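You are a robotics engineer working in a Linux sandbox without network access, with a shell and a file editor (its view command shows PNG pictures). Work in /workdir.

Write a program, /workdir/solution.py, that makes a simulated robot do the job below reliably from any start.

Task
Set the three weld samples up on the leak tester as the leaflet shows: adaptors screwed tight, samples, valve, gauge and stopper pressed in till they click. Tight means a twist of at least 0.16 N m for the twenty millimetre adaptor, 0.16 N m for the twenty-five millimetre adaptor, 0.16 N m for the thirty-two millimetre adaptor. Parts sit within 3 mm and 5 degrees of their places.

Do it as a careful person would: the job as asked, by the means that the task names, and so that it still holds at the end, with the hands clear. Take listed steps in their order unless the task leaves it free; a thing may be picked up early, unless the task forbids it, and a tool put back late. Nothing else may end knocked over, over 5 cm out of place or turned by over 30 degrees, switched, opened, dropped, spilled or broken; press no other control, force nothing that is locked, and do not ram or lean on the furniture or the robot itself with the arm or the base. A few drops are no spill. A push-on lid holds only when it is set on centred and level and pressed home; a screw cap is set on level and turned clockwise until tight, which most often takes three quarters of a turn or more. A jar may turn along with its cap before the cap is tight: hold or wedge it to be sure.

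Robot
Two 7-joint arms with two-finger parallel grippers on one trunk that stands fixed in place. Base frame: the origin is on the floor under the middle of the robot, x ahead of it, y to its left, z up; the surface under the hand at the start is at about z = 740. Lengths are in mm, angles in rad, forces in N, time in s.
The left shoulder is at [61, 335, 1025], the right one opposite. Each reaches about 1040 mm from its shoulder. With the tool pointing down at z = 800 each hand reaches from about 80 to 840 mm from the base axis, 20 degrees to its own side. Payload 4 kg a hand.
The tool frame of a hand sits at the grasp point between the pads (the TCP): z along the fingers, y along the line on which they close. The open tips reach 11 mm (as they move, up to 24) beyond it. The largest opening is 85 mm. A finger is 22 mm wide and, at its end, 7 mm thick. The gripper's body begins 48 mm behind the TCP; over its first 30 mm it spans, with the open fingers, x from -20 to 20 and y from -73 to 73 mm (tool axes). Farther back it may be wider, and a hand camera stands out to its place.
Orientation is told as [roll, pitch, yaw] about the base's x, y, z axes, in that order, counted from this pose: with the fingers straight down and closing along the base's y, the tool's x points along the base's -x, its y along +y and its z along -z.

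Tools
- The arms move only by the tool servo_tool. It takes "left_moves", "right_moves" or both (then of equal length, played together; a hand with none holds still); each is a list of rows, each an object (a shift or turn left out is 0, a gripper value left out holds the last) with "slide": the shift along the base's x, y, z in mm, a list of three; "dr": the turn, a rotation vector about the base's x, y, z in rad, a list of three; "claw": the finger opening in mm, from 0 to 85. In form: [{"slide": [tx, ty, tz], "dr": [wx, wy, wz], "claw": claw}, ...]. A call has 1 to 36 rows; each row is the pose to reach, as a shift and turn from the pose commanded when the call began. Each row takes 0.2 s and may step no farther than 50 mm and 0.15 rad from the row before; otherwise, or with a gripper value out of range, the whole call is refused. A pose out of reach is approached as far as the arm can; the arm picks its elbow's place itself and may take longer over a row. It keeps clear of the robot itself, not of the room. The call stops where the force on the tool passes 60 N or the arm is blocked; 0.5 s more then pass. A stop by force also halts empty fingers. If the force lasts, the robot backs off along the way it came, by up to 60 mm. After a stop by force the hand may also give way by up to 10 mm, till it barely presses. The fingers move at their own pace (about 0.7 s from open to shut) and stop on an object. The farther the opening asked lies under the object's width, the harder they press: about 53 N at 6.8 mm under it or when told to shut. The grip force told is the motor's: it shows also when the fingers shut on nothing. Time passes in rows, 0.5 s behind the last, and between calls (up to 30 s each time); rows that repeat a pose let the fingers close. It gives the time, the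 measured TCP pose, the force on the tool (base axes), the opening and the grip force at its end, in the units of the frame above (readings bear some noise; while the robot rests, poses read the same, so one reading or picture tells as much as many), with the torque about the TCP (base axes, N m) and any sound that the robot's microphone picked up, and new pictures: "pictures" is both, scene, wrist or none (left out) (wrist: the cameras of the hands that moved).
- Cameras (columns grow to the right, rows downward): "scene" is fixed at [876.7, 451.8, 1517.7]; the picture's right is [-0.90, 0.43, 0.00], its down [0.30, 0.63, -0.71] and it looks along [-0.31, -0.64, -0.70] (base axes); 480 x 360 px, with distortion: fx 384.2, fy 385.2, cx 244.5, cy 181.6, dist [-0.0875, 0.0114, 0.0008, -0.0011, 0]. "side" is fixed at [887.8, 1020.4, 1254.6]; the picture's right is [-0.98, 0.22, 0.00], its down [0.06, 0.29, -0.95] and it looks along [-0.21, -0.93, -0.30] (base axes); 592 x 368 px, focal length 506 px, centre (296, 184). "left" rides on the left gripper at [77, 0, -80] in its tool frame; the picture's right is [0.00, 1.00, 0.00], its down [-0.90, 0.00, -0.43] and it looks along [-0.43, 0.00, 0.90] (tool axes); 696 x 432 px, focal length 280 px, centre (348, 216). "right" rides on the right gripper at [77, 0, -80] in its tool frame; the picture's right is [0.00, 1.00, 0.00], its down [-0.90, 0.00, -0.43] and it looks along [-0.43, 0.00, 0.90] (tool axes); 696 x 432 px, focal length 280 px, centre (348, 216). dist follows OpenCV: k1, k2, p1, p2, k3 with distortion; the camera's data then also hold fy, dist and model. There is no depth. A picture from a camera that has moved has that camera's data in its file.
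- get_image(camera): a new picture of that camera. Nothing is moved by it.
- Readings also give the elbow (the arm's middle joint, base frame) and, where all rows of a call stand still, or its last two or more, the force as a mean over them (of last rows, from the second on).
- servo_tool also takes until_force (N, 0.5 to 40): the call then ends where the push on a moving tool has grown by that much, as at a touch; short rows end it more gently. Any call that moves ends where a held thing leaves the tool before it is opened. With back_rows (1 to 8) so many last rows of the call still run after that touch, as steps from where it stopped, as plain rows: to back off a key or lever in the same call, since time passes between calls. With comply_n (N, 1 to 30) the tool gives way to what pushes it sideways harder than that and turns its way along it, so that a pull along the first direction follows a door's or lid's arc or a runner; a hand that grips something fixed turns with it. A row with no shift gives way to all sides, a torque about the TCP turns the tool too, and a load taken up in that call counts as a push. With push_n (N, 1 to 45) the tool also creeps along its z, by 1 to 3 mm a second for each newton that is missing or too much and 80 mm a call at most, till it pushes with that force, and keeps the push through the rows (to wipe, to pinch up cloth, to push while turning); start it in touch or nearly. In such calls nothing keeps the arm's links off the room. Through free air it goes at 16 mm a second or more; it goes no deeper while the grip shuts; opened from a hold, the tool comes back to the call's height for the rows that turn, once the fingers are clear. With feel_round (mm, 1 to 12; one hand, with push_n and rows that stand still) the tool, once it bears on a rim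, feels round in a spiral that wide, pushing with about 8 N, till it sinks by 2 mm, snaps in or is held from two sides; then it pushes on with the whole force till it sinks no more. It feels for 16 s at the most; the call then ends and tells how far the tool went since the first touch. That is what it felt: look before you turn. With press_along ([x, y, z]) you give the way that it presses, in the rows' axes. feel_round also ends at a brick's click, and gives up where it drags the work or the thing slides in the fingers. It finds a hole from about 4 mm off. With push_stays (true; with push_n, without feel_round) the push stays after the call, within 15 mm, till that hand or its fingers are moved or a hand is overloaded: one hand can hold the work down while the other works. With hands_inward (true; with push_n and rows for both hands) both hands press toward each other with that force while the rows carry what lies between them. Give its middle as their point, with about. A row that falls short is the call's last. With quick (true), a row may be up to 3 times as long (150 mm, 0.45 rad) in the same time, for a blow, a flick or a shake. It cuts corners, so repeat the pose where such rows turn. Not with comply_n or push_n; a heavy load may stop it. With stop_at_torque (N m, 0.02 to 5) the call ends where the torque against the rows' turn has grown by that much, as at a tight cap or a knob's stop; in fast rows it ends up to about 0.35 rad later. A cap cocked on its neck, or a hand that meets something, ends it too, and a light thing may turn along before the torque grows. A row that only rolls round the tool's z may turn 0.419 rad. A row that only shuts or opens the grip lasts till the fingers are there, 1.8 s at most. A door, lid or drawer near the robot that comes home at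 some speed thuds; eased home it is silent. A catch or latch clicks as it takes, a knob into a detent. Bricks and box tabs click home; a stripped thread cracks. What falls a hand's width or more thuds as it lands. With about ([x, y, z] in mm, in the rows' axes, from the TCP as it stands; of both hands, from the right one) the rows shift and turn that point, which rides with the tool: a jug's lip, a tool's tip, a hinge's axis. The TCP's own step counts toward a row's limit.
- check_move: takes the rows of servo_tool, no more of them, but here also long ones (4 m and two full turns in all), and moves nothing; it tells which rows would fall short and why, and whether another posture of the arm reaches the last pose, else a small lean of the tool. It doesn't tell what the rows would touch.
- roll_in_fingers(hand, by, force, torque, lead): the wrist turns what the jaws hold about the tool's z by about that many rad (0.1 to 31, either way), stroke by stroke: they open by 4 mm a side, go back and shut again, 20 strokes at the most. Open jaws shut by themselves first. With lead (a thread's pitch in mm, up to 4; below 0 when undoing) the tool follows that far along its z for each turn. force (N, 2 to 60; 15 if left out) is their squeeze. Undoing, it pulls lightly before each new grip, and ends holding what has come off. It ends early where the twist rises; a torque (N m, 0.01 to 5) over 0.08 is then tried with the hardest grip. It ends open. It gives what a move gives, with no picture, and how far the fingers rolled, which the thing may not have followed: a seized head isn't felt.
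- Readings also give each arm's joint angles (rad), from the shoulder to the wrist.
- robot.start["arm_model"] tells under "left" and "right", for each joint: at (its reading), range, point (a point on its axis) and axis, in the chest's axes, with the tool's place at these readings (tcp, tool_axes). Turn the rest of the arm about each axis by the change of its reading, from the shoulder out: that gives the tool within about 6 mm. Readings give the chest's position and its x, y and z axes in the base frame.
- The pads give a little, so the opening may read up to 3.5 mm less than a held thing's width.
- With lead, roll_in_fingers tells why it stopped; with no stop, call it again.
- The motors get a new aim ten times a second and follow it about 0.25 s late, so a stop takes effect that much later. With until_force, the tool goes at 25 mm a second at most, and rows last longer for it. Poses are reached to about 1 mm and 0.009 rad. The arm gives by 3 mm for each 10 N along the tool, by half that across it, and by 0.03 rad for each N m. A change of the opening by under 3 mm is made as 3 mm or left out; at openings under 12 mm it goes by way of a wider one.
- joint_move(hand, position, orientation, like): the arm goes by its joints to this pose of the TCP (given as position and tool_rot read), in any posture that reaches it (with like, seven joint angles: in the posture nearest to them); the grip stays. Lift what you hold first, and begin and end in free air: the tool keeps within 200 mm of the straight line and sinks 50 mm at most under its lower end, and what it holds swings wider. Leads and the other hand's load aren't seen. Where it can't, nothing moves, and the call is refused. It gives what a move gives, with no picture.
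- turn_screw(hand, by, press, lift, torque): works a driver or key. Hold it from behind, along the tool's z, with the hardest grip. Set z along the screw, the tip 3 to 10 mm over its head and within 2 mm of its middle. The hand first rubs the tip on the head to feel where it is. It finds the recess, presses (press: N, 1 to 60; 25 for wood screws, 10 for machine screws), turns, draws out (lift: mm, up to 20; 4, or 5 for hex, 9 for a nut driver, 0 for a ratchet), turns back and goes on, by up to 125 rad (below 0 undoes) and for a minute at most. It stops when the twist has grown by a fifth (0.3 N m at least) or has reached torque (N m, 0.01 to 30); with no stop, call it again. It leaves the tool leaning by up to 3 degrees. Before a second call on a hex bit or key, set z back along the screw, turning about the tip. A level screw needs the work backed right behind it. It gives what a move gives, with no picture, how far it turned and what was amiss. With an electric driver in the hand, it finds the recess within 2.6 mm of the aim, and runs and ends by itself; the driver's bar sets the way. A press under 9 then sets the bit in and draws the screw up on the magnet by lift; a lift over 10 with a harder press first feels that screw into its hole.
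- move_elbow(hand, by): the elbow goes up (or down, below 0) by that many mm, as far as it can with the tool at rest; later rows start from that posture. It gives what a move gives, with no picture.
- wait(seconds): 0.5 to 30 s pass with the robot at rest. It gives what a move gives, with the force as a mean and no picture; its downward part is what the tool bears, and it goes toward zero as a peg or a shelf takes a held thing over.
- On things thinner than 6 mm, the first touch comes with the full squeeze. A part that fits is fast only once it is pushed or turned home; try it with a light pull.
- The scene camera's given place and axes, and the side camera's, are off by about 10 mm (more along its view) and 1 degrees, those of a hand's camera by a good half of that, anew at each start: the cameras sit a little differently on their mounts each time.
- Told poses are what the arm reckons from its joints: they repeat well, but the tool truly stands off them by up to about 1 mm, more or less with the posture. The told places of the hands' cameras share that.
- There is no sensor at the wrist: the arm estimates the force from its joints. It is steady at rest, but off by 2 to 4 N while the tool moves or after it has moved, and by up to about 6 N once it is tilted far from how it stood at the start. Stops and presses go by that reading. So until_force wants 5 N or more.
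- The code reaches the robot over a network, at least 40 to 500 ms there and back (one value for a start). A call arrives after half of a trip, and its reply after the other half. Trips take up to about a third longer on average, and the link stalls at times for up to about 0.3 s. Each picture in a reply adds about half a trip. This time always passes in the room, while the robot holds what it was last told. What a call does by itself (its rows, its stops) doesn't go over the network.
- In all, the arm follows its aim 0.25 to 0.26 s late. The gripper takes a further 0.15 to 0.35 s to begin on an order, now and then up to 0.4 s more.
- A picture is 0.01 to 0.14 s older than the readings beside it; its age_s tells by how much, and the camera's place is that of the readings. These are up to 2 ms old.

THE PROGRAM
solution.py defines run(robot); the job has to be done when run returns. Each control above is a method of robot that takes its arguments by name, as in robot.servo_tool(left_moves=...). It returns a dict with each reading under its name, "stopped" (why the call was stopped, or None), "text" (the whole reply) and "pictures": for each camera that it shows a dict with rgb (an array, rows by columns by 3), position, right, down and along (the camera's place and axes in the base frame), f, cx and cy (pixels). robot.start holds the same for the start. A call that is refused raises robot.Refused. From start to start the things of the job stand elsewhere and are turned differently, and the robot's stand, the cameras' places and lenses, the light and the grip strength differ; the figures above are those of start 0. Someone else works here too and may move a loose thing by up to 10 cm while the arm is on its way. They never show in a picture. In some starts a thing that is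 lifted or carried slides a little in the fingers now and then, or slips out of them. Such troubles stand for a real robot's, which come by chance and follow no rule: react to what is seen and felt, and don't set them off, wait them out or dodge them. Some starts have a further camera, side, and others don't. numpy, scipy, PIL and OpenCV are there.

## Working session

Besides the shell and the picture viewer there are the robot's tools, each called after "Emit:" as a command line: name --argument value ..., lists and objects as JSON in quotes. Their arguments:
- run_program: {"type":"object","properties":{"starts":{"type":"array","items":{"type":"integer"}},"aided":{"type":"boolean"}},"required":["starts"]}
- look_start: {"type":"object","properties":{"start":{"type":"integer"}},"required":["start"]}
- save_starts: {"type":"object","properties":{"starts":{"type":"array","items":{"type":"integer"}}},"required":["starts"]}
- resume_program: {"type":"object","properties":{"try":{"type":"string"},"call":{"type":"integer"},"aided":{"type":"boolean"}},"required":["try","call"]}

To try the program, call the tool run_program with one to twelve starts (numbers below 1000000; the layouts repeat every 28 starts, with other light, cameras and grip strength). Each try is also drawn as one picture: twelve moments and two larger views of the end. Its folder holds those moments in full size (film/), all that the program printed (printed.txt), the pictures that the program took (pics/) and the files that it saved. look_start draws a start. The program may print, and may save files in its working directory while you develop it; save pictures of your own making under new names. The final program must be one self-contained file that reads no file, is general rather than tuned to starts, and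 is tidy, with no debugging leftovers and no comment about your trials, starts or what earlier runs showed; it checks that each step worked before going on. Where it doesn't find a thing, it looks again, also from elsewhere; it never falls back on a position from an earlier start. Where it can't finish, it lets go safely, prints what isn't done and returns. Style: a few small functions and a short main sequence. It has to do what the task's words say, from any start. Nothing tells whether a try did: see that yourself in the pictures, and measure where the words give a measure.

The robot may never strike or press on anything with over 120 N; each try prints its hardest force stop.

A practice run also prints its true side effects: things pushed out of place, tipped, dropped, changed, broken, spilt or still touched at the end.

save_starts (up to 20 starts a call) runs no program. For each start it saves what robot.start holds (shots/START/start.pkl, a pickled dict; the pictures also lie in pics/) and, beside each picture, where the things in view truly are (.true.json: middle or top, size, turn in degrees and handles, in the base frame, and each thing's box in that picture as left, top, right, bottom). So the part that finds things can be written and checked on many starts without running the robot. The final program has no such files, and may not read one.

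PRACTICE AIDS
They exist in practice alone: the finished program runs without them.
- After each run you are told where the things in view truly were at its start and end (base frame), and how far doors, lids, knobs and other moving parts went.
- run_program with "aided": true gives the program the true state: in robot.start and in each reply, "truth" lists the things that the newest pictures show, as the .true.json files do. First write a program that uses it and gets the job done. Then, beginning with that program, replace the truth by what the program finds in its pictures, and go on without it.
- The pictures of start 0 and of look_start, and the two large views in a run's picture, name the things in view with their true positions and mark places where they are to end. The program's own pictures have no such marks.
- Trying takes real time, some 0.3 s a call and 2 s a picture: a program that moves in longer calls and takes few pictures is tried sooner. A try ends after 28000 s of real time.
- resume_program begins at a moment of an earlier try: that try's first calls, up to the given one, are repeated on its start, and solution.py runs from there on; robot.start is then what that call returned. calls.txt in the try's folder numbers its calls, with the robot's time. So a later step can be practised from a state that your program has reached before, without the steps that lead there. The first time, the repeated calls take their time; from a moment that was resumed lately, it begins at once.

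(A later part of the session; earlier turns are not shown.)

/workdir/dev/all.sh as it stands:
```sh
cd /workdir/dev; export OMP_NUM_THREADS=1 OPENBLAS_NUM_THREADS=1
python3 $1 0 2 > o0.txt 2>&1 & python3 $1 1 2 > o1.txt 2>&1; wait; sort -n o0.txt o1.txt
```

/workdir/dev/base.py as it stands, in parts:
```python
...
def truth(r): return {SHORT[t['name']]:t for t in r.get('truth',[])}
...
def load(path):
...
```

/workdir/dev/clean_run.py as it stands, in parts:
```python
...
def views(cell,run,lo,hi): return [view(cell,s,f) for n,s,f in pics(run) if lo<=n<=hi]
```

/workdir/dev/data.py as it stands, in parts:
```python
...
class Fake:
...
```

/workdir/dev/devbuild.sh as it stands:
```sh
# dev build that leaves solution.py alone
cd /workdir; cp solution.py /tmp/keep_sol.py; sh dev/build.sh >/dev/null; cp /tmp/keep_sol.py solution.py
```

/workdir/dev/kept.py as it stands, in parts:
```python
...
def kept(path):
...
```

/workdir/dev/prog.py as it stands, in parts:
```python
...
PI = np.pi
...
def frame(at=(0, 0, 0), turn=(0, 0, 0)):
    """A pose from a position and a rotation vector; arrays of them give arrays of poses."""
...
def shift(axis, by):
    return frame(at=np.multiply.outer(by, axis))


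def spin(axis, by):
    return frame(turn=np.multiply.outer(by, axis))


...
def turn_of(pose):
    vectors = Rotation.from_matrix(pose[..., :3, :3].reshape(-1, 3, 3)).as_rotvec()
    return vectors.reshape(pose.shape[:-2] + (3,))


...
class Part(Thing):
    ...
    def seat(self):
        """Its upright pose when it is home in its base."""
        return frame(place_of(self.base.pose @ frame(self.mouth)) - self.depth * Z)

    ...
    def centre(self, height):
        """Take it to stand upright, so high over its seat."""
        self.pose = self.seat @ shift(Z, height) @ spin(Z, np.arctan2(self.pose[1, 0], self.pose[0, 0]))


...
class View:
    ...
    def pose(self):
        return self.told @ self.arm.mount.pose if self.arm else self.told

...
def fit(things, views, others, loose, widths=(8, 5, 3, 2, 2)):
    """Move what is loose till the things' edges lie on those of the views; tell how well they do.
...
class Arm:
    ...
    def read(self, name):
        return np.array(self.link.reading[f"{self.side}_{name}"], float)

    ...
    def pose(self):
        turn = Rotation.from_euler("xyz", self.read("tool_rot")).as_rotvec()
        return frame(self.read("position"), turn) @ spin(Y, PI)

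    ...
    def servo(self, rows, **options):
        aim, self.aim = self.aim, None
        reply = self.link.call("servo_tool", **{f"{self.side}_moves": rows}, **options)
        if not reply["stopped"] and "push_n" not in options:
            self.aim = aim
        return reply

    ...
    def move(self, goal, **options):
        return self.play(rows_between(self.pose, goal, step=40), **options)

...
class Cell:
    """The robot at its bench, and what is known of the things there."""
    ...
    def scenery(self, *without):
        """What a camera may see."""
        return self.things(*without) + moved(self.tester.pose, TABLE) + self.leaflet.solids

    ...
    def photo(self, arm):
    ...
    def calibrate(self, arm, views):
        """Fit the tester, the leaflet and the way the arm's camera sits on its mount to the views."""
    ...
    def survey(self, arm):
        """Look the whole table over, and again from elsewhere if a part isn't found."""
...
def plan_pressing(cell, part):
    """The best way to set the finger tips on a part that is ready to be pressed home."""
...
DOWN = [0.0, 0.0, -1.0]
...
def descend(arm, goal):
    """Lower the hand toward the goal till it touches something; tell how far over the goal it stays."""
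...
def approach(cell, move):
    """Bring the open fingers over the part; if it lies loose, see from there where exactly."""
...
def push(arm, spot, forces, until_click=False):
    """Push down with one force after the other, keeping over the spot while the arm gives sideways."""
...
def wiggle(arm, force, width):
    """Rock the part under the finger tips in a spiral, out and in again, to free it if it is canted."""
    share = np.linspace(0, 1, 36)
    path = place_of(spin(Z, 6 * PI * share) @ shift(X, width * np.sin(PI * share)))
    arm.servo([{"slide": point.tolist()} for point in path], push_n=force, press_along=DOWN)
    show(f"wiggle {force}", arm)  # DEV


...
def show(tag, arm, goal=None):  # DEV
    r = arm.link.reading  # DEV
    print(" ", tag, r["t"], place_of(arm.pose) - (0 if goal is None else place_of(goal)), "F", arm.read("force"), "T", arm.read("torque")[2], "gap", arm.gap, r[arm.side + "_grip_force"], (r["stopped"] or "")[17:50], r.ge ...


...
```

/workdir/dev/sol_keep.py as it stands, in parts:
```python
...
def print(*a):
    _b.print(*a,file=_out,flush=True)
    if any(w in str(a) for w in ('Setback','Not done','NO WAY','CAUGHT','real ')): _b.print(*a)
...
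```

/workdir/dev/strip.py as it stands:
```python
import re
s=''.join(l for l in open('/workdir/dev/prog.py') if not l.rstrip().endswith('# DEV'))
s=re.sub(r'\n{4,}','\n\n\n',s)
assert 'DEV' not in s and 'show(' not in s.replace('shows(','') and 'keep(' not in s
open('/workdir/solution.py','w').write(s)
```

```bash
cd /workdir; cmp solution.py dev/clean_3.py && echo same; cat dev/resume_lib.py; cat dev/build.sh; cat dev/hooks.py; sed -n '/^def fit(/,/^def guess/p' src/c_vision.py; sed -n '/^class View/,/^def /p' src/c_vision.py
```

```text
same

import pickle
KEYS='s32 s25 s20 a32 a25 a20 val gau sto'.split()
NAMES=dict(zip(KEYS,['thirty-two millimetre weld sample','twenty-five millimetre weld sample','twenty millimetre weld sample','thirty-two millimetre adaptor','twenty-five millimetre adaptor','twenty millimetre adaptor','bleed valve','pressure gauge','blanking stopper']))
def resumed(robot,runs):
    global guess_bench, View
    for run in runs:
        f=open(f'/workdir/runs/{run}/log.pkl','rb'); L=[]
        while True:
            try: L.append(pickle.load(f))
            except EOFError: break
        now=[r for n,kw,r in L if norm(np.subtract(r['left_position']+r['right_position'],robot.start['left_position']+robot.start['right_position']))<1 and abs(r['t']-robot.start['t'])<30]
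        if now: break
    f=open(f'/workdir/runs/{run}/kept.pkl','rb'); K=[]
    while True:
        try: K.append(pickle.load(f))
        except EOFError: break
    k=[k for k in K if k[1]<=now[0]['t']][-1]
    live=robot.start; robot.start=dict(L[0][2],pictures={k:None for k in('scene','left','right')})
    old=guess_bench,View; guess_bench=lambda v:k[5]; View=lambda *a:None
    cell=Cell(robot); guess_bench,View=old
    cell.link.reading=live; cell.leaflet.pose=k[6]
    for p,q in zip(cell.parts,k[7]): p.pose=q
    cell.arm=[a for a in cell.arms if a.side==k[2]][0]; cell.arm.mount.pose=k[8]; cell.parked=cell.other(cell.arm)
    for a in cell.arms: a.calibrated=True
    cell.by=dict(zip(KEYS,cell.parts))
    for p in cell.parts: p.done=bool(p.in_mouth)
    global show
    old_show=show
    def show(tag,arm,goal=None):
        t=[t for t in cell.link.reading.get('truth',[]) if t['name']==NAMES[cell.watch]]
        old_show(tag+(' <%s tilt %s>'%(t[0]['centre'],t[0].get('tilt')) if t else ''),arm,goal)
    return cell
cd /workdir
cat src/[a-z]_*.py > dev/prog.py
if [ "$1" = clean ]; then python3 dev/strip.py; else cat dev/prog.py $1 dev/hooks.py > solution.py; fi
python3 -c "import ast;ast.parse(open('solution.py').read())" && wc -l solution.py


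import pickle as _pk, time as _tm
class _Log:
    def __init__(s,robot):
        s._r=robot; s.start=robot.start; s.Refused=robot.Refused; s._f=open('log.pkl','wb')
        s._put('start',{},robot.start)
    def _put(s,name,kw,r):
        r=dict(r)
        if 'pictures' in r:
            r['pictures']={k:{**{a:b for a,b in c.items() if a!='rgb'},'png':cv2.imencode('.png',np.asarray(c['rgb'])[...,::-1])[1]} for k,c in r['pictures'].items()}
        _pk.dump((name,kw,r),s._f); s._f.flush()
    def __getattr__(s,name):
        f=getattr(s._r,name)
        def call(**kw):
            r=f(**kw); s._put(name,kw,r); return r
        return call
import builtins as _b
_out=open('dev.txt','w')
def print(*a):
    _b.print(*a,file=_out,flush=True)
    if any(w in str(a) for w in ('Setback','Not done','NO WAY','CAUGHT','real ')): _b.print(*a)
_run=run
def run(robot):
    np.set_printoptions(precision=2,suppress=True,linewidth=170)
    t=_tm.time(); c=_tm.process_time()
    try: _run(_Log(robot))
    finally: print('real %.0f cpu %.0f'%(_tm.time()-t,_tm.process_time()-c), _tm.strftime('%H:%M:%S'))
def fit(things, views, others, loose, widths=(8, 5, 3, 2, 2)):
    """Move what is loose till the things' edges lie on those of the views; tell how well they do.

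    loose lists (thing or camera mount, frame to move it in, spread of its six freedoms)."""
    def put(change):
        for (item, pivot, spread), home, part in zip(loose, homes, change.reshape(-1, 6)):
            item.pose = pivot @ frame(*(part * spread).reshape(2, 3)) @ inv(pivot) @ home

    def misses(change):
        put(change)
        return np.concatenate([np.sum(normals * (view.project(carry(thing.pose, points)) - found), 1)
                               for view, thing, points, normals, found, _, _ in matches])

    homes, change = [item.pose for item, _, _ in loose], np.zeros(6 * len(loose))
    for width in widths:
        matches = [(view, thing, *find_edges(view, thing, others + [
            solid for other in things if other is not thing for solid in other.solids], width))
                   for view in views for thing in things]
        merit, worth = (np.concatenate([match[k] for match in matches]) for k in (5, 6))
        miss = misses(change)
        slopes = np.array([(misses(change + nudge) - miss) / 0.02 for nudge in 0.02 * np.eye(len(change))])
        step = np.zeros(len(change))
        for scale in (width / 2, width / 3, width / 4):
            weighted = slopes * merit * worth / (1 + ((miss + step @ slopes) / scale) ** 2) / width
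            step = -np.linalg.solve(weighted @ slopes.T + np.eye(len(change)), weighted @ miss + change)
        change = change + step
        miss = misses(change)
    return np.sum(worth * merit / (1 + miss ** 4)) / (worth.sum() + 10)


def guesses(part, rest, views, others, cells):
class View:
    """One picture; that of a hand's camera also knows the arm and how the hand stood."""

    def __init__(self, picture, arm=None):
        self.rgb, self.arm = np.asarray(picture["rgb"]), arm
        axes = np.transpose([picture["right"], picture["down"], picture["along"]])
        self.told = frame(picture["position"], Rotation.from_matrix(axes).as_rotvec())
        self.focal, self.middle = picture["f"], np.array([picture["cx"], picture["cy"]]) - 0.5
        self.bend = picture.get("dist", [0, 0])[:2]
        self.hand = moved(arm.pose, hand_solids(arm.gap)[:10]) if arm else []

    @property
    def pose(self):
        return self.told @ self.arm.mount.pose if self.arm else self.told

    def project(self, points):
        pose = self.pose
        local = (points - place_of(pose)) @ pose[:3, :3]
        flat = local[..., :2] / np.maximum(local[..., 2:], 1)
        if any(self.bend):
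            square = np.minimum(np.sum(flat ** 2, -1, keepdims=True), 2)
            flat = flat * (1 + self.bend[0] * square + self.bend[1] * square ** 2)
        return (flat * self.focal + self.middle).astype(np.float32)

    def rays(self, pixels):
        return unit(np.c_[(pixels - self.middle) / self.focal, np.ones(len(pixels))]) @ self.pose[:3, :3].T

    def shows(self, points, solids, colour=None):
        """Which points lie in the picture unhidden; with a colour: and before a thing of another."""
        eye, pixels = place_of(self.pose), self.project(points)
        share, hit = cast(eye, points, solids + self.hand)
        shown = (1 - share) * norm(points - eye, axis=1) < 1
        if colour is not None:
            shown &= np.array([solid.colour for solid in solids + self.hand] + [colour])[hit] != colour
        return shown & (pixels > 3).all(1) & (pixels < np.array(self.rgb.shape[1::-1]) - 4).all(1)

    def learn_colours(self, table):
        """How well each pixel suits each colour, judged against the colour of the table's top."""
        def over(value, low, high):
            return np.clip((value - low) / (high - low), 0, 1)

        self.light = cv2.GaussianBlur(self.rgb.astype(np.float32), (0, 0), 0.7) / np.float32(table.mean())
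        level = np.log((self.light * table.mean() + 8) / (table + 8)).astype(np.float32)
        red, bright, blue = level[..., 0] - level[..., 1], level[..., 1], level[..., 2] - level[..., 1]
        neutral = over(blue - red, 0.12, 0.28) * over(red, -0.6, -0.4) * over(blue, 0.65, 0.45)
        maps = {GREEN: over(red, -0.4, -0.8) * over(blue, 0.1, -0.2), BLUE: over(blue, 0.4, 0.65) * over(red, 0.3, 0),
                RED: over(red, 0.35, 0.7), BRASS: over(blue, -0.1, -0.3) * over(red, -0.5, -0.3),
                BLACK: np.maximum(neutral * over(bright, 0.2, -0.2), over(bright, -1, -1.4)),
                GREY: neutral * over(bright, -0.6, -0.2)}
        maps[WOOD] = over(np.hypot(red, blue), 0.25, 0.12)
        self.colours = [np.uint8(255 * maps[colour]) for colour in sorted(maps)]

    def suits(self, colours, pixels):
        """How well the pixels (last but one axis: one for each colour) suit the colours, 0 to 1."""
        result = np.zeros(pixels.shape[:-1], np.float32)
        for colour in set(colours):
            result[..., colours == colour] = sample(self.colours[colour], pixels[..., colours == colour, :]) / 255
        return result


def sample(image, pixels):
```

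```bash
cd /workdir/dev; for a in "gau s25 77 3" "sto s32 54 3" "s20 a20 40 3" "s25 a25 46 3" "s32 a32 43 3"; do echo "== $a"; python3 t68.py $a | cut -c1-200 | head -8; done
```

```text
== gau s25 77 3
025 37 h60 g50 m:4/27/1 d:2/2/3 o:0/1/0 o:1/1/0 m:0/1/0 p9:1/1/0 p16:0/1/0 o:0/1/0 p10:1/1/0 p17:0/0/0!
026 39 h75 g50 m:2/21/2 d:1/11/1 d:0/8/0 F:2/1/4 o:0/1/0 o:0/1/0 o:0/1/0 p10:1/1/1 p17:0/0/0!
026 40 h60 g50 m:2/19/5 d:2/11/5 d:2/11/6 F:4/3/7 m:1/27/1 d:1/1/1 o:1/1/0 o:1/1/1 m:0/1/1 p9:0/1/0 p16:1/1/0 p2:0/1/0 o:0/1/0 p10:1/1/0 p31:1/1/1 p38:0/0/0!
030 54 h75 g50 m:2/25/2 d:1/10/3 d:2/2/3 o:0/1/0 o:0/1/0 o:0/1/0 p38:0/0/0!
030 73 h60 g50 m:2/26/6 d:2/11/5 d:1/11/6 F:4/3/6 o:0/1/0 o:0/1/0 m:1/1/0 o:0/1/0 p24:0/0/0!
033 2016 h60 g50 m:3/22/1 d:4/12/1 d:3/12/1 m:3/27/4 d:3/11/4 d:2/11/4 F:2/2/3 o:0/1/0 o:0/1/0 o:0/1/0 p17:1/1/1 p24:0/0/0!
040 3015 h90 g50 m:2/23/3 d:2/11/3 F:2/2/3 o:0/1/0 o:0/1/0 p9:1/1/0 p2:0/1/0 o:0/1/0 p10:1/1/0 p24:0/0/0!
== sto s32 54 3
025 30 h16 g32 m:4/23/0 d:2/10/0 F:1/2/4 p9:1/1/3 p2:1/3/3 o:0/1/0 p10:1/1/0 p17:0/1/0 p24:0/0/0!
025 36 h16 g32 m:2/25/0 d:1/8/3 d:0/1/2 p9:1/1/2 p16:1/0/2 p2:1/1/2 o:1/1/0 p24:1/0/0 p31:0/0/0!
026 35 h 8 g32 m:2/28/179 d:1/-1/180 m:2/23/179 d:1/11/179 d:1/11/178 m:2/19/179 d:2/11/179 m:4/19/178 d:4/11/178 m:2/19/178 d:4/12/178 m:3/20/178 d:4/11/178 d:4/11/177 W:11/12/163 p17:11/12/164 p24:1
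028 35 h 8 g32 m:1/28/180 d:1/0/180 m:2/25/1 d:1/8/1 d:1/1/0 p16:0/0/0! o:0/0/0
030 73 h 0 g32 m:2/25/0 d:1/9/3 d:1/1/3 p16:1/0/2 p2:1/1/3 o:0/1/0 p10:1/1/0 p24:0/0/0!
033 2018 h 8 g32 m:3/24/9 d:2/3/10 d:2/3/9 o:0/1/0 p10:1/1/0 p17:0/0/0!
== s20 a20 40 3
026 29 h60 g29 m:1/31/1 d:1/15/1 F:2/1/3 p16:1/1/2 p2:3/2/3 o:1/1/0 p10:1/1/1 p24:0/0/0!
026 35 h60 g29 d:1/1/0 p16:0/1/0 p2:0/2/0 o:0/1/0 p17:1/1/1 p24:2/1/4 p38:0/2/1 d:0/1/0 p10:1/1/1 p24:1/1/2 W:2/1/4 p10:0/1/0 m:2/2/3 d:1/2/1 p10:1/2/2 p17:1/1/1 W:1/1/2 p10:2/1/3 p17:1/1/0 p24:1/1/3 
030 51 h60 g29 d:1/15/0 d:0/15/0 F:2/2/3 p9:2/2/4 p16:2/1/3 p2:2/2/3 o:1/2/0 d:0/1/0 p17:0/1/1 p31:1/1/2 p45:0/0/0!
033 1015 h60 g29 d:0/2/1 p9:0/1/1 p16:0/1/0 p2:0/2/1 o:0/1/0 p10:1/1/1 p17:0/1/0 p24:1/1/1 p38:2/2/3 d:0/1/0 p10:1/1/1 p17:0/1/0 W:0/1/0 p10:1/2/3 p17:0/1/0 p24:1/1/1 p31:2/1/3 p38:2/2/4 d:0/1/0 p10:1
040 3014 h75 g29 m:2/30/3 d:2/18/3 F:2/4/4 m:2/31/2 d:2/18/2 F:0/2/1 p9:0/1/1 p16:0/1/0 p2:0/2/1 o:0/1/0 p10:1/1/1 p17:0/1/0 p38:0/0/0!
== s25 a25 46 3
025 37 h60 g34 d:2/18/4 F:2/2/4 p16:2/1/3 p2:2/2/3 o:0/2/0 m:0/0/0 o:0/0/0
026 32 h75 g34 m:3/31/4 d:3/18/4 d:2/18/4 F:3/2/3 p9:3/2/4 p16:0/1/0 p2:1/2/1 o:0/1/0
026 39 h40 g34 m:1/30/4 d:1/18/4 F:3/2/3 p9:3/1/4 p16:1/1/1 p2:2/2/2 o:0/1/0
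030 140 h75 g34 m:1/27/4 d:1/17/4 d:1/16/3 F:2/2/3 p16:1/1/2 p2:2/2/2 o:1/2/0
033 2032 h50 g34 d:2/4/3 p9:2/1/3 p2:2/2/3 o:0/2/0
040 3012 h50 g34 d:2/2/3 p9:2/1/3 p2:2/2/3 o:0/1/0
== s32 a32 43 3
026 29 h75 g41 d:1/16/1 d:1/15/1 F:1/1/3 p16:0/0/0! o:0/0/0
026 40 h40 g41 m:2/31/1 d:1/15/0 d:1/2/0 p9:1/1/0 p2:1/2/1 o:1/1/0 p31:1/1/1 W:2/1/4 p10:3/2/4 p17:3/2/5 p24:4/2/5 p38:3/2/5 p45:2/2/4 p32:0/0/0! W:0/0/0
033 2018 h75 g41 d:2/18/3 F:2/2/2 p9:1/2/2 p16:1/1/1 p2:1/3/3 o:0/1/0 p38:0/0/0!
033 2032 h60 g41 d:1/17/2 d:1/16/2 F:2/2/3 p16:1/2/2 p2:2/2/3 o:0/1/0 p24:1/1/0 p31:1/1/1 p38:0/0/0!
```

```bash
cd /workdir; cat > dev/e9.py <<'E'

KEYS='s32 s25 s20 a32 a25 a20 val gau sto'.split()
def bench_cell(robot,pose):
    global guess_bench, View
    live=robot.start; robot.start=dict(live,pictures={k:None for k in('scene','left','right')})
    old=guess_bench,View; guess_bench=lambda v:pose; View=lambda *a:None
    cell=Cell(robot); guess_bench,View=old
    cell.by=dict(zip(KEYS,cell.parts))
    for st in cell.steps:
        for p in st: p.pose=p.seat@spin(Z,turn_of(cell.tester.pose)[2]+PI); p.done=True
    return cell
def tv(cell,tag):
    t=[t for t in cell.link.reading['truth'] if 'valve' in t['name']]
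    show(tag+(' <%s tilt %s>'%(t[0]['centre'],t[0]['tilt']) if t else ''),cell.arm)
def run(robot):
    cell=bench_cell(robot,frame([668,74,740],-PI/4*Z)); arm=cell.arm=cell.arms[1]; cell.parked=cell.arms[0]
    cell.survey(arm); v=cell.by['val']; v.done=False; v.ready=True
    m=plan_pressing(cell,v); print(m.arm.side,m.cost,(v.pose@m.hold)[:3]); top=v.pose@m.hold
    approach(cell,m); cell.photo(arm); tv(cell,'over')
    for k in range(2):
        descend(arm,top); tv(cell,'touch')
        for f in ((10,17,24),(10,17,24,31,38,45))[k]:
            arm.servo([{}]*4,push_n=f,press_along=DOWN); tv(cell,f'plain {f}')
        arm.servo([{"slide":[0,0,30]}]); tv(cell,'up'); arm.move(shift(Z,20)@top); cell.photo(arm); tv(cell,'up')
    descend(arm,top); push(arm,top,(10,17,24)); tv(cell,'pushed'); wiggle(arm,24,4); tv(cell,'wiggled')
    arm.servo([{"slide":[0,0,30]}]); tv(cell,'up'); arm.move(shift(Z,20)@top); cell.photo(arm); tv(cell,'up')
    descend(arm,top); push(arm,top,(10,17)); 
    for d in (2,2,2):
        arm.servo([{"slide":[.55*d*s,.83*d*s,0]} for s in (.3,.6,1,1)],push_n=24,press_along=DOWN); tv(cell,'shifted')
    arm.servo([{"slide":[0,0,30]}]); tv(cell,'up'); arm.move(shift(Z,20)@top); cell.photo(arm); tv(cell,'up')
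E
sh dev/build.sh dev/e9.py
```

```text
1626 solution.py
```

Emit:
resume_program --try "041_start4001" --call 398 --aided true

```text
start 4001: the program ran to its end; ended at 1195 s after 53 calls; force stops 0; side effects: lt pipe20 is still touched; pressed on the robot itself with the arm or base; picture: runs/043_start4001/film.png
truly, at the start (base frame, mm): twenty millimetre adaptor middle [537.0, -215.0, 756.0], turned 86.0 degrees; twenty millimetre weld sample middle [622.0, 245.0, 753.0], turned 135.0 degrees; bleed valve middle [398.0, -123.0, 755.0], turned 58.0 degrees; twenty-five millimetre adaptor middle [536.0, 158.0, 756.0], turned 123.0 degrees; twenty-five millimetre weld sample middle [712.0, 330.0, 756.0], turned 101.0 degrees; pressure gauge middle [486.0, 100.0, 755.0], turned -130.0 degrees; thirty-two millimetre adaptor middle [795.0, 100.0, 756.0], turned -167.0 degrees; thirty-two millimetre weld sample middle [784.0, 215.0, 759.0], turned 22.0 degrees; blanking stopper middle [677.0, -17.0, 760.0], turned 156.0 degrees
truly, at the end (base frame, mm): twenty millimetre adaptor middle [732.0, 138.0, 790.0], turned -179.0 degrees; twenty millimetre weld sample middle [732.0, 138.0, 830.0], turned 102.0 degrees; bleed valve middle [727.0, 135.0, 896.0], turned 109.0 degrees; twenty-five millimetre adaptor middle [668.0, 74.0, 790.0], turned 100.0 degrees; twenty-five millimetre weld sample middle [668.0, 74.0, 836.0], turned 89.0 degrees; pressure gauge middle [668.0, 74.0, 913.0], turned -136.0 degrees; thirty-two millimetre adaptor middle [605.0, 10.0, 790.0], turned 146.0 degrees; thirty-two millimetre weld sample middle [605.0, 10.0, 833.0], turned 164.0 degrees; blanking stopper middle [605.0, 10.0, 887.0], turned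 129.0 degrees; leaflet middle [852.0, -59.0, 873.0], turned -133.0 degrees
real 79 cpu 3 17:48:16
```

```bash
cd /workdir; cp dev/clean_3.py solution.py; cut -c1-170 $(ls -d runs/04*_start4001 | tail -1)/dev.txt
```

```text
calibrated right 8 0.64
  seen stopper 0.5 [ 0.07  0.24 -1.  ]
  seen valve 0.38 [-1.17 -1.81 -1.09]
  seen gauge 0.25 [-0.08  0.61 -0.51]
left 1.392651683090559 [[  0.93  -0.34   0.14 737.89]
 [ -0.34  -0.94  -0.05 136.11]
 [  0.15   0.    -0.99 944.77]]
  over <[731.0, 136.0, 891.0] tilt 5> 1143.7 [ 559.7   63.5 1058.6] F [ 0.5 -1.4 -0.3] T 0.23 gap 84.8 0.1  
  descend 1149.6 [-84.59 -29.91  52.43] F [-1.1 -0.3  0.7] T 0.05 gap 84.8 0.0  (right hand): the force on the t 
  descend 1150.4 [-83.79 -25.11  50.13] F [-6.5  0.4  1.8] T 0.48 gap 84.8 0.0  
  touch <[731.0, 136.0, 891.0] tilt 5> 1150.4 [654.1 111.  994.9] F [-6.5  0.4  1.8] T 0.48 gap 84.8 0.0  
  plain 10 <[731.0, 136.0, 891.0] tilt 5> 1151.8 [654.8 111.2 986.7] F [-5.6  0.8  3.2] T 0.49 gap 84.8 0.0  
  plain 17 <[731.0, 136.0, 891.0] tilt 5> 1153.1 [656.  112.6 979.3] F [-4.9  0.3  9.7] T 0.53 gap 84.8 0.1  
  plain 24 <[731.0, 136.0, 891.0] tilt 5> 1154.5 [656.6 113.4 968.9] F [-4.2  0.6 14.2] T 0.53 gap 84.8 0.1  
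  up <[731.0, 136.0, 891.0] tilt 5> 1155.3 [655.1 111.4 984.4] F [-5.2  0.9  1.5] T 0.57 gap 84.8 0.0  
  up <[722.0, 132.0, 897.0] tilt 15> 1157.9 [673.2 113.6 949.8] F [-1.6 -0.5  0. ] T 0.12 gap 84.8 0.0  
  descend 1158.6 [-64.99 -22.81   5.93] F [-1.8 -0.4  0.9] T 0.04 gap 84.8 0.1 (left hand): the arm was blocked  
  descend 1159.4 [-64.89 -22.81   5.93] F [-1.8 -0.3  0.5] T 0.05 gap 84.8 0.0  
  touch <[728.0, 136.0, 897.0] tilt 11> 1159.4 [673.  113.3 950.7] F [-1.8 -0.3  0.5] T 0.05 gap 84.8 0.0  
  plain 10 <[728.0, 136.0, 897.0] tilt 11> 1161.9 [673.3 113.2 949.1] F [-0.6 -0.6  1.9] T 0.19 gap 84.8 0.0 (left hand): the arm was blocked  
  plain 17 <[728.0, 136.0, 897.0] tilt 11> 1167.7 [673.3 114.3 946. ] F [-2.6 -1.   1.2] T 0.16 gap 84.8 0.1 (left hand): the arm was blocked  
  plain 24 <[728.0, 136.0, 897.0] tilt 11> 1169.1 [676.  115.3 934.2] F [-0.3  0.  10. ] T 0.27 gap 84.8 0.1  
  plain 31 <[728.0, 136.0, 897.0] tilt 11> 1170.4 [676.5 115.1 915.4] F [-0.7 -0.1 14.3] T 0.14 gap 85.0 2.2  
  plain 38 <[728.0, 136.0, 897.0] tilt 11> 1171.8 [678.  115.3 913.2] F [-1.4 -1.1 33. ] T 0.15 gap 85.0 2.9  
  plain 45 <[728.0, 136.0, 897.0] tilt 11> 1173.7 [679.8 115.7 913.2] F [-2.2 -1.5  2.4] T 0.17 gap 85.0 1.0 (right hand): the arm was blocked 
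  up <[728.0, 136.0, 897.0] tilt 11> 1174.6 [678.9 115.3 942.3] F [-1.7 -2.1  0.5] T 0.25 gap 84.8 0.0  
  up <[728.0, 136.0, 897.0] tilt 11> 1176.2 [679.  119.1 942.7] F [-7.2 -1.5 -0.3] T 0.52 gap 84.8 0.1  
  push 10 1177.5 [-59.09 -16.41  -2.97] F [-6.6 -1.1  1.3] T 0.45 gap 84.8 0.0  
  push 17 1178.2 [-56.09 -12.71  -4.27] F [-12.5  -2.9   1.6] T 0.64 gap 84.8 0.1  
  push 24 1179.0 [-55.99 -12.81  -4.27] F [-12.5  -3.    1.5] T 0.67 gap 84.8 0.0  
  pushed <[726.0, 136.0, 897.0] tilt 11> 1179.0 [681.9 123.3 940.5] F [-12.5  -3.    1.5] T 0.67 gap 84.8 0.0  
  wiggle 24 1179.8 [681.9 123.3 940. ] F [-12.8  -2.6   2.2] T 0.67 gap 84.8 0.1  
  wiggled <[726.0, 136.0, 897.0] tilt 11> 1179.8 [681.9 123.3 940. ] F [-12.8  -2.6   2.2] T 0.67 gap 84.8 0.1  
  up <[722.0, 139.0, 897.0] tilt 13> 1180.5 [680.  124.4 944.5] F [-17.3  -2.7  -4.4] T 0.77 gap 84.8 0.1  
  up <[722.0, 140.0, 897.0] tilt 13> 1182.1 [679.8 124.3 943.8] F [-16.2  -2.2  -4.7] T 0.66 gap 84.8 0.1  
  push 10 1186.3 [-52.29 -26.61  -8.47] F [-1.9 -0.2 -0.5] T 0.26 gap 84.8 0.0 (right hand): the arm was blocked snap
  shifted <[726.0, 135.0, 896.0] tilt 14> 1189.0 [686.1 108.9 932.2] F [-1.9 -1.5  0.3] T 0.29 gap 84.8 0.0  
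  shifted <[726.0, 135.0, 896.0] tilt 13> 1190.9 [686.9 108.2 928.5] F [-5.3  1.   0. ] T 0.43 gap 84.8 0.0  
  shifted <[726.0, 135.0, 896.0] tilt 13> 1192.1 [686.5 109.1 925.9] F [-1.8 -1.1  0.1] T 0.2 gap 84.8 0.0  
  up <[727.0, 135.0, 896.0] tilt 12> 1193.1 [686.1 109.3 948.5] F [-0.7 -0.3  0.7] T 0.14 gap 84.8 0.0  
  up <[727.0, 135.0, 896.0] tilt 12> 1194.6 [686.1 109.3 948.4] F [-0.6 -0.3  0.7] T 0.13 gap 84.8 0.0  
real 79 cpu 3 17:48:16
```

```bash
cd /workdir; python3 - <<'E'
s=open('dev/e9.py').read()
s=s.replace("m=plan_pressing(cell,v); print","cell.change_cost=lambda a:0 if a is arm else np.inf\n    m=plan_pressing(cell,v); assert m.arm is arm; print")
open('dev/e9.py','w').write(s)
E
sh dev/build.sh dev/e9.py
```

```text
1627 solution.py
```

Emit:
resume_program --try "041_start4001" --call 398 --aided true

```text
start 4001: the program ran to its end; ended at 1196 s after 54 calls; force stops 0; side effects: none; picture: runs/044_start4001/film.png
truly, at the start (base frame, mm): twenty millimetre adaptor middle [537.0, -215.0, 756.0], turned 86.0 degrees; twenty millimetre weld sample middle [622.0, 245.0, 753.0], turned 135.0 degrees; bleed valve middle [398.0, -123.0, 755.0], turned 58.0 degrees; twenty-five millimetre adaptor middle [536.0, 158.0, 756.0], turned 123.0 degrees; twenty-five millimetre weld sample middle [712.0, 330.0, 756.0], turned 101.0 degrees; pressure gauge middle [486.0, 100.0, 755.0], turned -130.0 degrees; thirty-two millimetre adaptor middle [795.0, 100.0, 756.0], turned -167.0 degrees; thirty-two millimetre weld sample middle [784.0, 215.0, 759.0], turned 22.0 degrees; blanking stopper middle [677.0, -17.0, 760.0], turned 156.0 degrees
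truly, at the end (base frame, mm): twenty millimetre adaptor middle [732.0, 138.0, 790.0], turned 167.0 degrees; twenty millimetre weld sample middle [732.0, 138.0, 830.0], turned 94.0 degrees; bleed valve middle [733.0, 139.0, 890.0], turned 105.0 degrees; twenty-five millimetre adaptor middle [668.0, 74.0, 790.0], turned 100.0 degrees; twenty-five millimetre weld sample middle [668.0, 74.0, 836.0], turned 89.0 degrees; pressure gauge middle [668.0, 74.0, 913.0], turned -136.0 degrees; thirty-two millimetre adaptor middle [605.0, 10.0, 790.0], turned 146.0 degrees; thirty-two millimetre weld sample middle [605.0, 10.0, 833.0], turned 164.0 degrees; blanking stopper middle [605.0, 10.0, 887.0], turned 129.0 degrees; leaflet middle [852.0, -59.0, 873.0], turned -133.0 degrees
real 84 cpu 3 17:50:46
```

```bash
cd /workdir; cp dev/clean_3.py solution.py; cut -c1-170 $(ls -d runs/04*_start4001 | tail -1)/dev.txt
```

```text
calibrated right 8 0.65
  seen stopper 0.5 [ 0.13  0.17 -1.01]
  seen valve 0.37 [-1.14 -1.72 -1.02]
  seen gauge 0.26 [-0.09  0.48 -0.41]
right 1.6424364233345503 [[  0.69   0.64   0.33 730.43]
 [  0.58  -0.77   0.28 138.17]
 [  0.43   0.    -0.9  945.76]]
  over <[731.0, 136.0, 891.0] tilt 5> 1143.6 [730.7 138.5 980.2] F [-0.8 -1.8  0.5] T 0.21 gap 19.2 0.1  
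  descend 1145.7 [0.37 0.53 1.04] F [-0.4 -1.5  2.1] T 0.33 gap 19.2 0.0  
  touch <[731.0, 136.0, 891.0] tilt 5> 1145.7 [730.8 138.7 946.8] F [-0.4 -1.5  2.1] T 0.33 gap 19.2 0.0  
  plain 10 <[731.0, 136.0, 890.0] tilt 4> 1147.1 [731.  139.4 946.4] F [-0.6 -1.1  7.8] T 0.35 gap 19.2 0.2  
  plain 17 <[732.0, 137.0, 890.0] tilt 2> 1148.4 [732.3 140.6 945.7] F [ 0.3 -1.  14.2] T 0.31 gap 19.2 0.6  
  plain 24 <[733.0, 138.0, 890.0] tilt 1> 1149.8 [734.1 141.9 944.6] F [-0.4 -1.1 21.6] T 0.19 gap 19.6 0.5  
  up <[732.0, 137.0, 889.0] tilt 1> 1150.7 [730.7 137.9 948.2] F [-0.4 -1.3  0.4] T 0.12 gap 19.2 0.0  
  up <[732.0, 137.0, 889.0] tilt 1> 1153.8 [730. 139. 966.] F [-1.9 -1.3  0.4] T 0.18 gap 19.2 0.1  
  descend 1155.2 [-0.43  0.53  0.44] F [-1.1 -1.4  1.8] T 0.18 gap 19.2 0.2  
  touch <[732.0, 137.0, 889.0] tilt 1> 1155.2 [730.  138.7 946.2] F [-1.1 -1.4  1.8] T 0.18 gap 19.2 0.2  
  plain 10 <[732.0, 138.0, 889.0] tilt 0> 1156.6 [730.5 139.2 945.1] F [-1.4 -1.3  8.7] T 0.23 gap 19.2 0.4  
  plain 17 <[732.0, 138.0, 889.0] tilt 0> 1158.0 [730.8 139.5 945. ] F [-3.3 -2.4 14.9] T 0.23 gap 19.2 0.8  
  plain 24 <[732.0, 138.0, 889.0] tilt 1> 1159.3 [730.9 139.5 944.9] F [-6.6 -5.1 22.6] T 0.24 gap 19.2 0.1  
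  plain 31 <[732.0, 138.0, 889.0] tilt 1> 1160.7 [731.  139.6 944.9] F [-9.  -6.9 29.7] T 0.26 gap 19.6 0.7  
  plain 38 <[732.0, 138.0, 889.0] tilt 1> 1162.6 [732.1 139.9 945.2] F [-1.7 -2.   2.5] T 0.18 gap 19.2 0.2 (right hand): the arm was blocked 
  plain 45 <[733.0, 138.0, 889.0] tilt 1> 1164.0 [732.2 140.1 945.1] F [-9.  -7.4 22.7] T 0.18 gap 19.6 0.5  
  up <[732.0, 138.0, 890.0] tilt 1> 1164.7 [732.1 140.1 950.2] F [-1.3 -2.3  0.6] T 0.16 gap 19.2 0.1  
  up <[732.0, 138.0, 890.0] tilt 1> 1166.4 [731.1 138.  965.4] F [-1.9 -1.7  0.2] T 0.12 gap 19.2 0.0  
  descend 1167.9 [-0.13  0.13 -0.36] F [-1.6 -1.6  1. ] T 0.24 gap 19.2 0.1  
  push 10 1169.8 [ 0.07  0.13 -0.66] F [-2.9 -3.1  9.1] T 0.22 gap 19.2 0.1  
  push 17 1171.8 [ 0.07  0.13 -0.76] F [-5.3 -5.1 16.9] T 0.25 gap 19.2 0.1  
  push 24 1173.8 [ 0.17  0.13 -0.76] F [-7.8 -6.9 23.8] T 0.26 gap 19.2 0.5  
  pushed <[733.0, 138.0, 889.0] tilt 1> 1173.8 [730.6 138.3 945. ] F [-7.8 -6.9 23.8] T 0.26 gap 19.2 0.5  
  wiggle 24 1181.6 [731.3 139.  945.2] F [-6.5 -5.1 24.1] T 0.2 gap 19.6 0.5  
  wiggled <[733.0, 139.0, 890.0] tilt 2> 1181.6 [731.3 139.  945.2] F [-6.5 -5.1 24.1] T 0.2 gap 19.6 0.5  
  up <[732.0, 138.0, 890.0] tilt 1> 1182.6 [730.4 137.5 948.4] F [-0.7 -2.4  0.7] T 0.18 gap 19.2 0.1  
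  up <[732.0, 138.0, 890.0] tilt 1> 1184.1 [730.2 137.8 965.7] F [-1.  -1.4  0.9] T 0.26 gap 19.2 0.1  
  descend 1185.6 [-0.73  0.33 -0.36] F [-0.8 -1.6  0.8] T 0.24 gap 19.2 0.0  
  push 10 1187.5 [-0.23  0.73 -0.46] F [-2.4 -3.   9.9] T 0.23 gap 19.2 0.1  
  push 17 1189.5 [-0.23  0.53 -0.56] F [-4.7 -4.2 16.5] T 0.24 gap 19.2 0.2  
  shifted <[733.0, 139.0, 890.0] tilt 2> 1190.9 [731.  139.1 945.2] F [-9.9 -8.1 23.1] T 0.23 gap 19.6 1.3  
  shifted <[734.0, 139.0, 890.0] tilt 4> 1192.3 [732.  140.5 945.7] F [-9.4 -8.4 24. ] T 0.18 gap 19.6 1.5  
  shifted <[734.0, 140.0, 890.0] tilt 5> 1193.6 [733.  141.4 945.8] F [-10.7  -9.5  24.2] T 0.16 gap 19.6 1.9  
  up <[733.0, 139.0, 890.0] tilt 5> 1194.4 [733.3 142.8 947.7] F [-0.8 -1.6  0.6] T 0.16 gap 19.2 0.1  
  up <[733.0, 139.0, 890.0] tilt 5> 1196.1 [730.7 137.9 966.6] F [-0.7 -2.  -0.6] T 0.23 gap 19.2 0.1  
real 84 cpu 3 17:50:46
```

```bash
cd /workdir; sh dev/devbuild.sh; cd dev; cat > t70.py <<'E'
from data import *
import warnings; warnings.simplefilter('ignore')
P.print=lambda *a:None
half=int(sys.argv[1]); k=0
for d in sorted(glob.glob('/workdir/runs/03[03]*')+glob.glob('/workdir/runs/040*')+glob.glob('/workdir/runs/026*')):
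    if not os.path.exists(d+'/log.pkl') or not os.path.exists(d+'/kept.pkl'): continue
    k+=1
    if k%2!=half: continue
    L=load(d+'/log.pkl')
    if 'truth' not in L[0][2]: continue
    last={}
    for n,kw,r in L: last.update(truth(r))
    if abs(last['val']['centre'][2]-890)>2.5: continue
    f=open(d+'/kept.pkl','rb')
    while True:
        try: K=pickle.load(f)
        except EOFError: break
    robot=Fake(L[0][2]); P.guess_bench=lambda v:K[5]; cell=Cell(robot); cell.leaflet.pose=K[6]
    for st in cell.steps:
        for p in st: p.pose=p.seat@spin(Z,turn_of(cell.tester.pose)[2]+PI); p.done=True
    j=max(i for i,(n,kw,r) in enumerate(L) if 'push_n' in kw); views=[]
    for n,kw,r in L[j:]:
        for arm in cell.arms:
            if arm.side in r.get('pictures',{}): robot.next=r; views.append(cell.photo(arm))
    if len(views)<5: continue
    arm=views[-1].arm; cell.views=views=[v for v in views if v.arm is arm][-8:]
    cell.calibrate(arm,views); cell.calibrate(arm,views)
    for st in cell.steps:
        for p in st: p.centre(0)
    out=''
    for p in cell.steps[2]:
        home=p.pose; q=fit([p],views,cell.scenery(p),[(p,home,[1,1,1,.05,.05,0])],(4,3,2))
        out+=' %s q%.2f z%4.1f t%3.1f'%(p.name[:3],q,p.pose[2,3]-home[2,3],np.degrees(np.arccos(p.pose[2,2]))); p.pose=home
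    print(last['val']['tilt'],d[14:17],d[23:].rjust(4),len(views),out,flush=True)
E
sh all.sh t70.py
```

```text
0 026   29 6  gau q0.30 z-0.2 t1.0 val q0.57 z-2.0 t0.2 sto q0.54 z-0.5 t2.1
0 026   32 6  gau q0.21 z-0.1 t0.4 val q0.41 z-2.0 t0.2 sto q0.34 z-0.4 t2.3
0 026   33 6  gau q0.26 z-0.6 t0.6 val q0.52 z-1.9 t0.3 sto q0.53 z-0.9 t0.7
0 026   39 6  gau q0.28 z-0.2 t0.1 val q0.54 z-1.8 t0.2 sto q0.53 z-0.9 t0.5
0 026   40 6  gau q0.26 z-0.5 t1.0 val q0.55 z-2.0 t0.1 sto q0.61 z-0.7 t0.7
0 026   42 6  gau q0.27 z-0.3 t1.5 val q0.54 z-1.0 t1.4 sto q0.41 z-0.8 t1.0
0 026   43 6  gau q0.26 z-0.8 t1.6 val q0.56 z-2.1 t0.8 sto q0.54 z-0.8 t0.8
0 026   49 6  gau q0.27 z-1.4 t0.3 val q0.60 z-3.0 t0.6 sto q0.58 z-1.1 t1.1
0 030   51 6  gau q0.25 z-0.5 t0.8 val q0.48 z-2.0 t0.3 sto q0.48 z-0.1 t0.5
0 030   53 6  gau q0.21 z-0.6 t0.1 val q0.48 z-2.0 t0.6 sto q0.48 z-0.3 t0.7
0 030   55 6  gau q0.23 z-1.1 t1.2 val q0.53 z-1.5 t0.6 sto q0.49 z-1.0 t1.1
0 030   58 6  gau q0.21 z-0.5 t0.2 val q0.46 z-1.8 t0.7 sto q0.41 z-1.1 t0.4
0 030   59 6  gau q0.28 z-0.7 t0.7 val q0.51 z-1.9 t0.5 sto q0.52 z-0.9 t0.8
0 030   73 6  gau q0.28 z-0.4 t1.5 val q0.48 z-1.7 t0.7 sto q0.45 z-0.4 t0.7
0 030  112 6  gau q0.34 z-0.3 t0.2 val q0.55 z-1.4 t0.2 sto q0.51 z-0.4 t0.2
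0 030  140 6  gau q0.26 z-0.6 t0.8 val q0.47 z-1.5 t0.9 sto q0.46 z-0.5 t0.7
0 033 1015 8  gau q0.28 z-0.9 t1.1 val q0.56 z-2.1 t0.7 sto q0.52 z-1.0 t1.7
0 033 2016 8  gau q0.23 z-0.4 t0.8 val q0.50 z-1.3 t0.4 sto q0.47 z-0.9 t1.2
0 033 2018 8  gau q0.25 z-1.0 t0.9 val q0.51 z-1.7 t0.5 sto q0.47 z-0.9 t0.6
0 033 2024 8  gau q0.27 z-0.4 t0.2 val q0.60 z-1.9 t0.7 sto q0.52 z-1.2 t0.6
0 033 2026 8  gau q0.33 z-0.8 t1.7 val q0.57 z-2.0 t0.7 sto q0.50 z-0.8 t0.8
0 033 2028 8  gau q0.23 z-0.4 t0.8 val q0.53 z-1.1 t0.3 sto q0.45 z-0.4 t0.5
0 033 2032 8  gau q0.27 z-0.5 t1.9 val q0.54 z-1.6 t0.4 sto q0.50 z-1.1 t0.3
0 033 2036 8  gau q0.30 z-0.4 t0.5 val q0.57 z-2.0 t0.6 sto q0.50 z-0.6 t0.5
0 040 3012 8  gau q0.24 z-0.3 t1.5 val q0.42 z-1.4 t0.8 sto q0.44 z-0.7 t1.2
0 040 3024 8  gau q0.32 z-0.3 t1.2 val q0.60 z-1.9 t0.3 sto q0.55 z-0.5 t0.4
0 040 3025 8  gau q0.23 z-0.6 t1.4 val q0.52 z-2.1 t0.1 sto q0.49 z-0.8 t0.1
0 040 3027 8  gau q0.29 z-0.8 t1.4 val q0.57 z-2.1 t0.5 sto q0.53 z-0.9 t0.8
1 026   47 6  gau q0.22 z-0.1 t0.4 val q0.49 z-0.7 t1.3 sto q0.48 z 0.3 t0.3
1 030   50 6  gau q0.24 z-1.3 t0.5 val q0.53 z-1.9 t0.7 sto q0.41 z-0.8 t0.2
1 030   52 6  gau q0.29 z-0.8 t0.6 val q0.61 z-2.3 t0.9 sto q0.55 z-1.0 t0.7
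1 030   54 6  gau q0.27 z-0.7 t1.0 val q0.54 z-1.3 t0.3 sto q0.48 z-1.1 t1.1
1 030   60 6  gau q0.28 z-0.7 t0.7 val q0.61 z-1.9 t1.2 sto q0.50 z-0.7 t0.7
1 033 2029 8  gau q0.24 z-1.0 t0.9 val q0.51 z-1.3 t1.1 sto q0.44 z-0.6 t0.9
1 033 2039 8  gau q0.26 z-0.9 t1.1 val q0.56 z-2.0 t0.9 sto q0.53 z-0.7 t0.4
1 040 3014 8  gau q0.29 z-1.1 t1.0 val q0.52 z-2.2 t0.9 sto q0.48 z-0.9 t0.7
1 040 3026 8  gau q0.23 z-0.6 t1.1 val q0.48 z-1.8 t1.4 sto q0.41 z-0.4 t1.1
2 040 3003 8  gau q0.19 z-0.8 t0.6 val q0.43 z-1.1 t0.8 sto q0.48 z-1.2 t2.7
2 040 3015 8  gau q0.25 z-0.5 t1.3 val q0.50 z-1.6 t0.7 sto q0.46 z-0.6 t1.5
```

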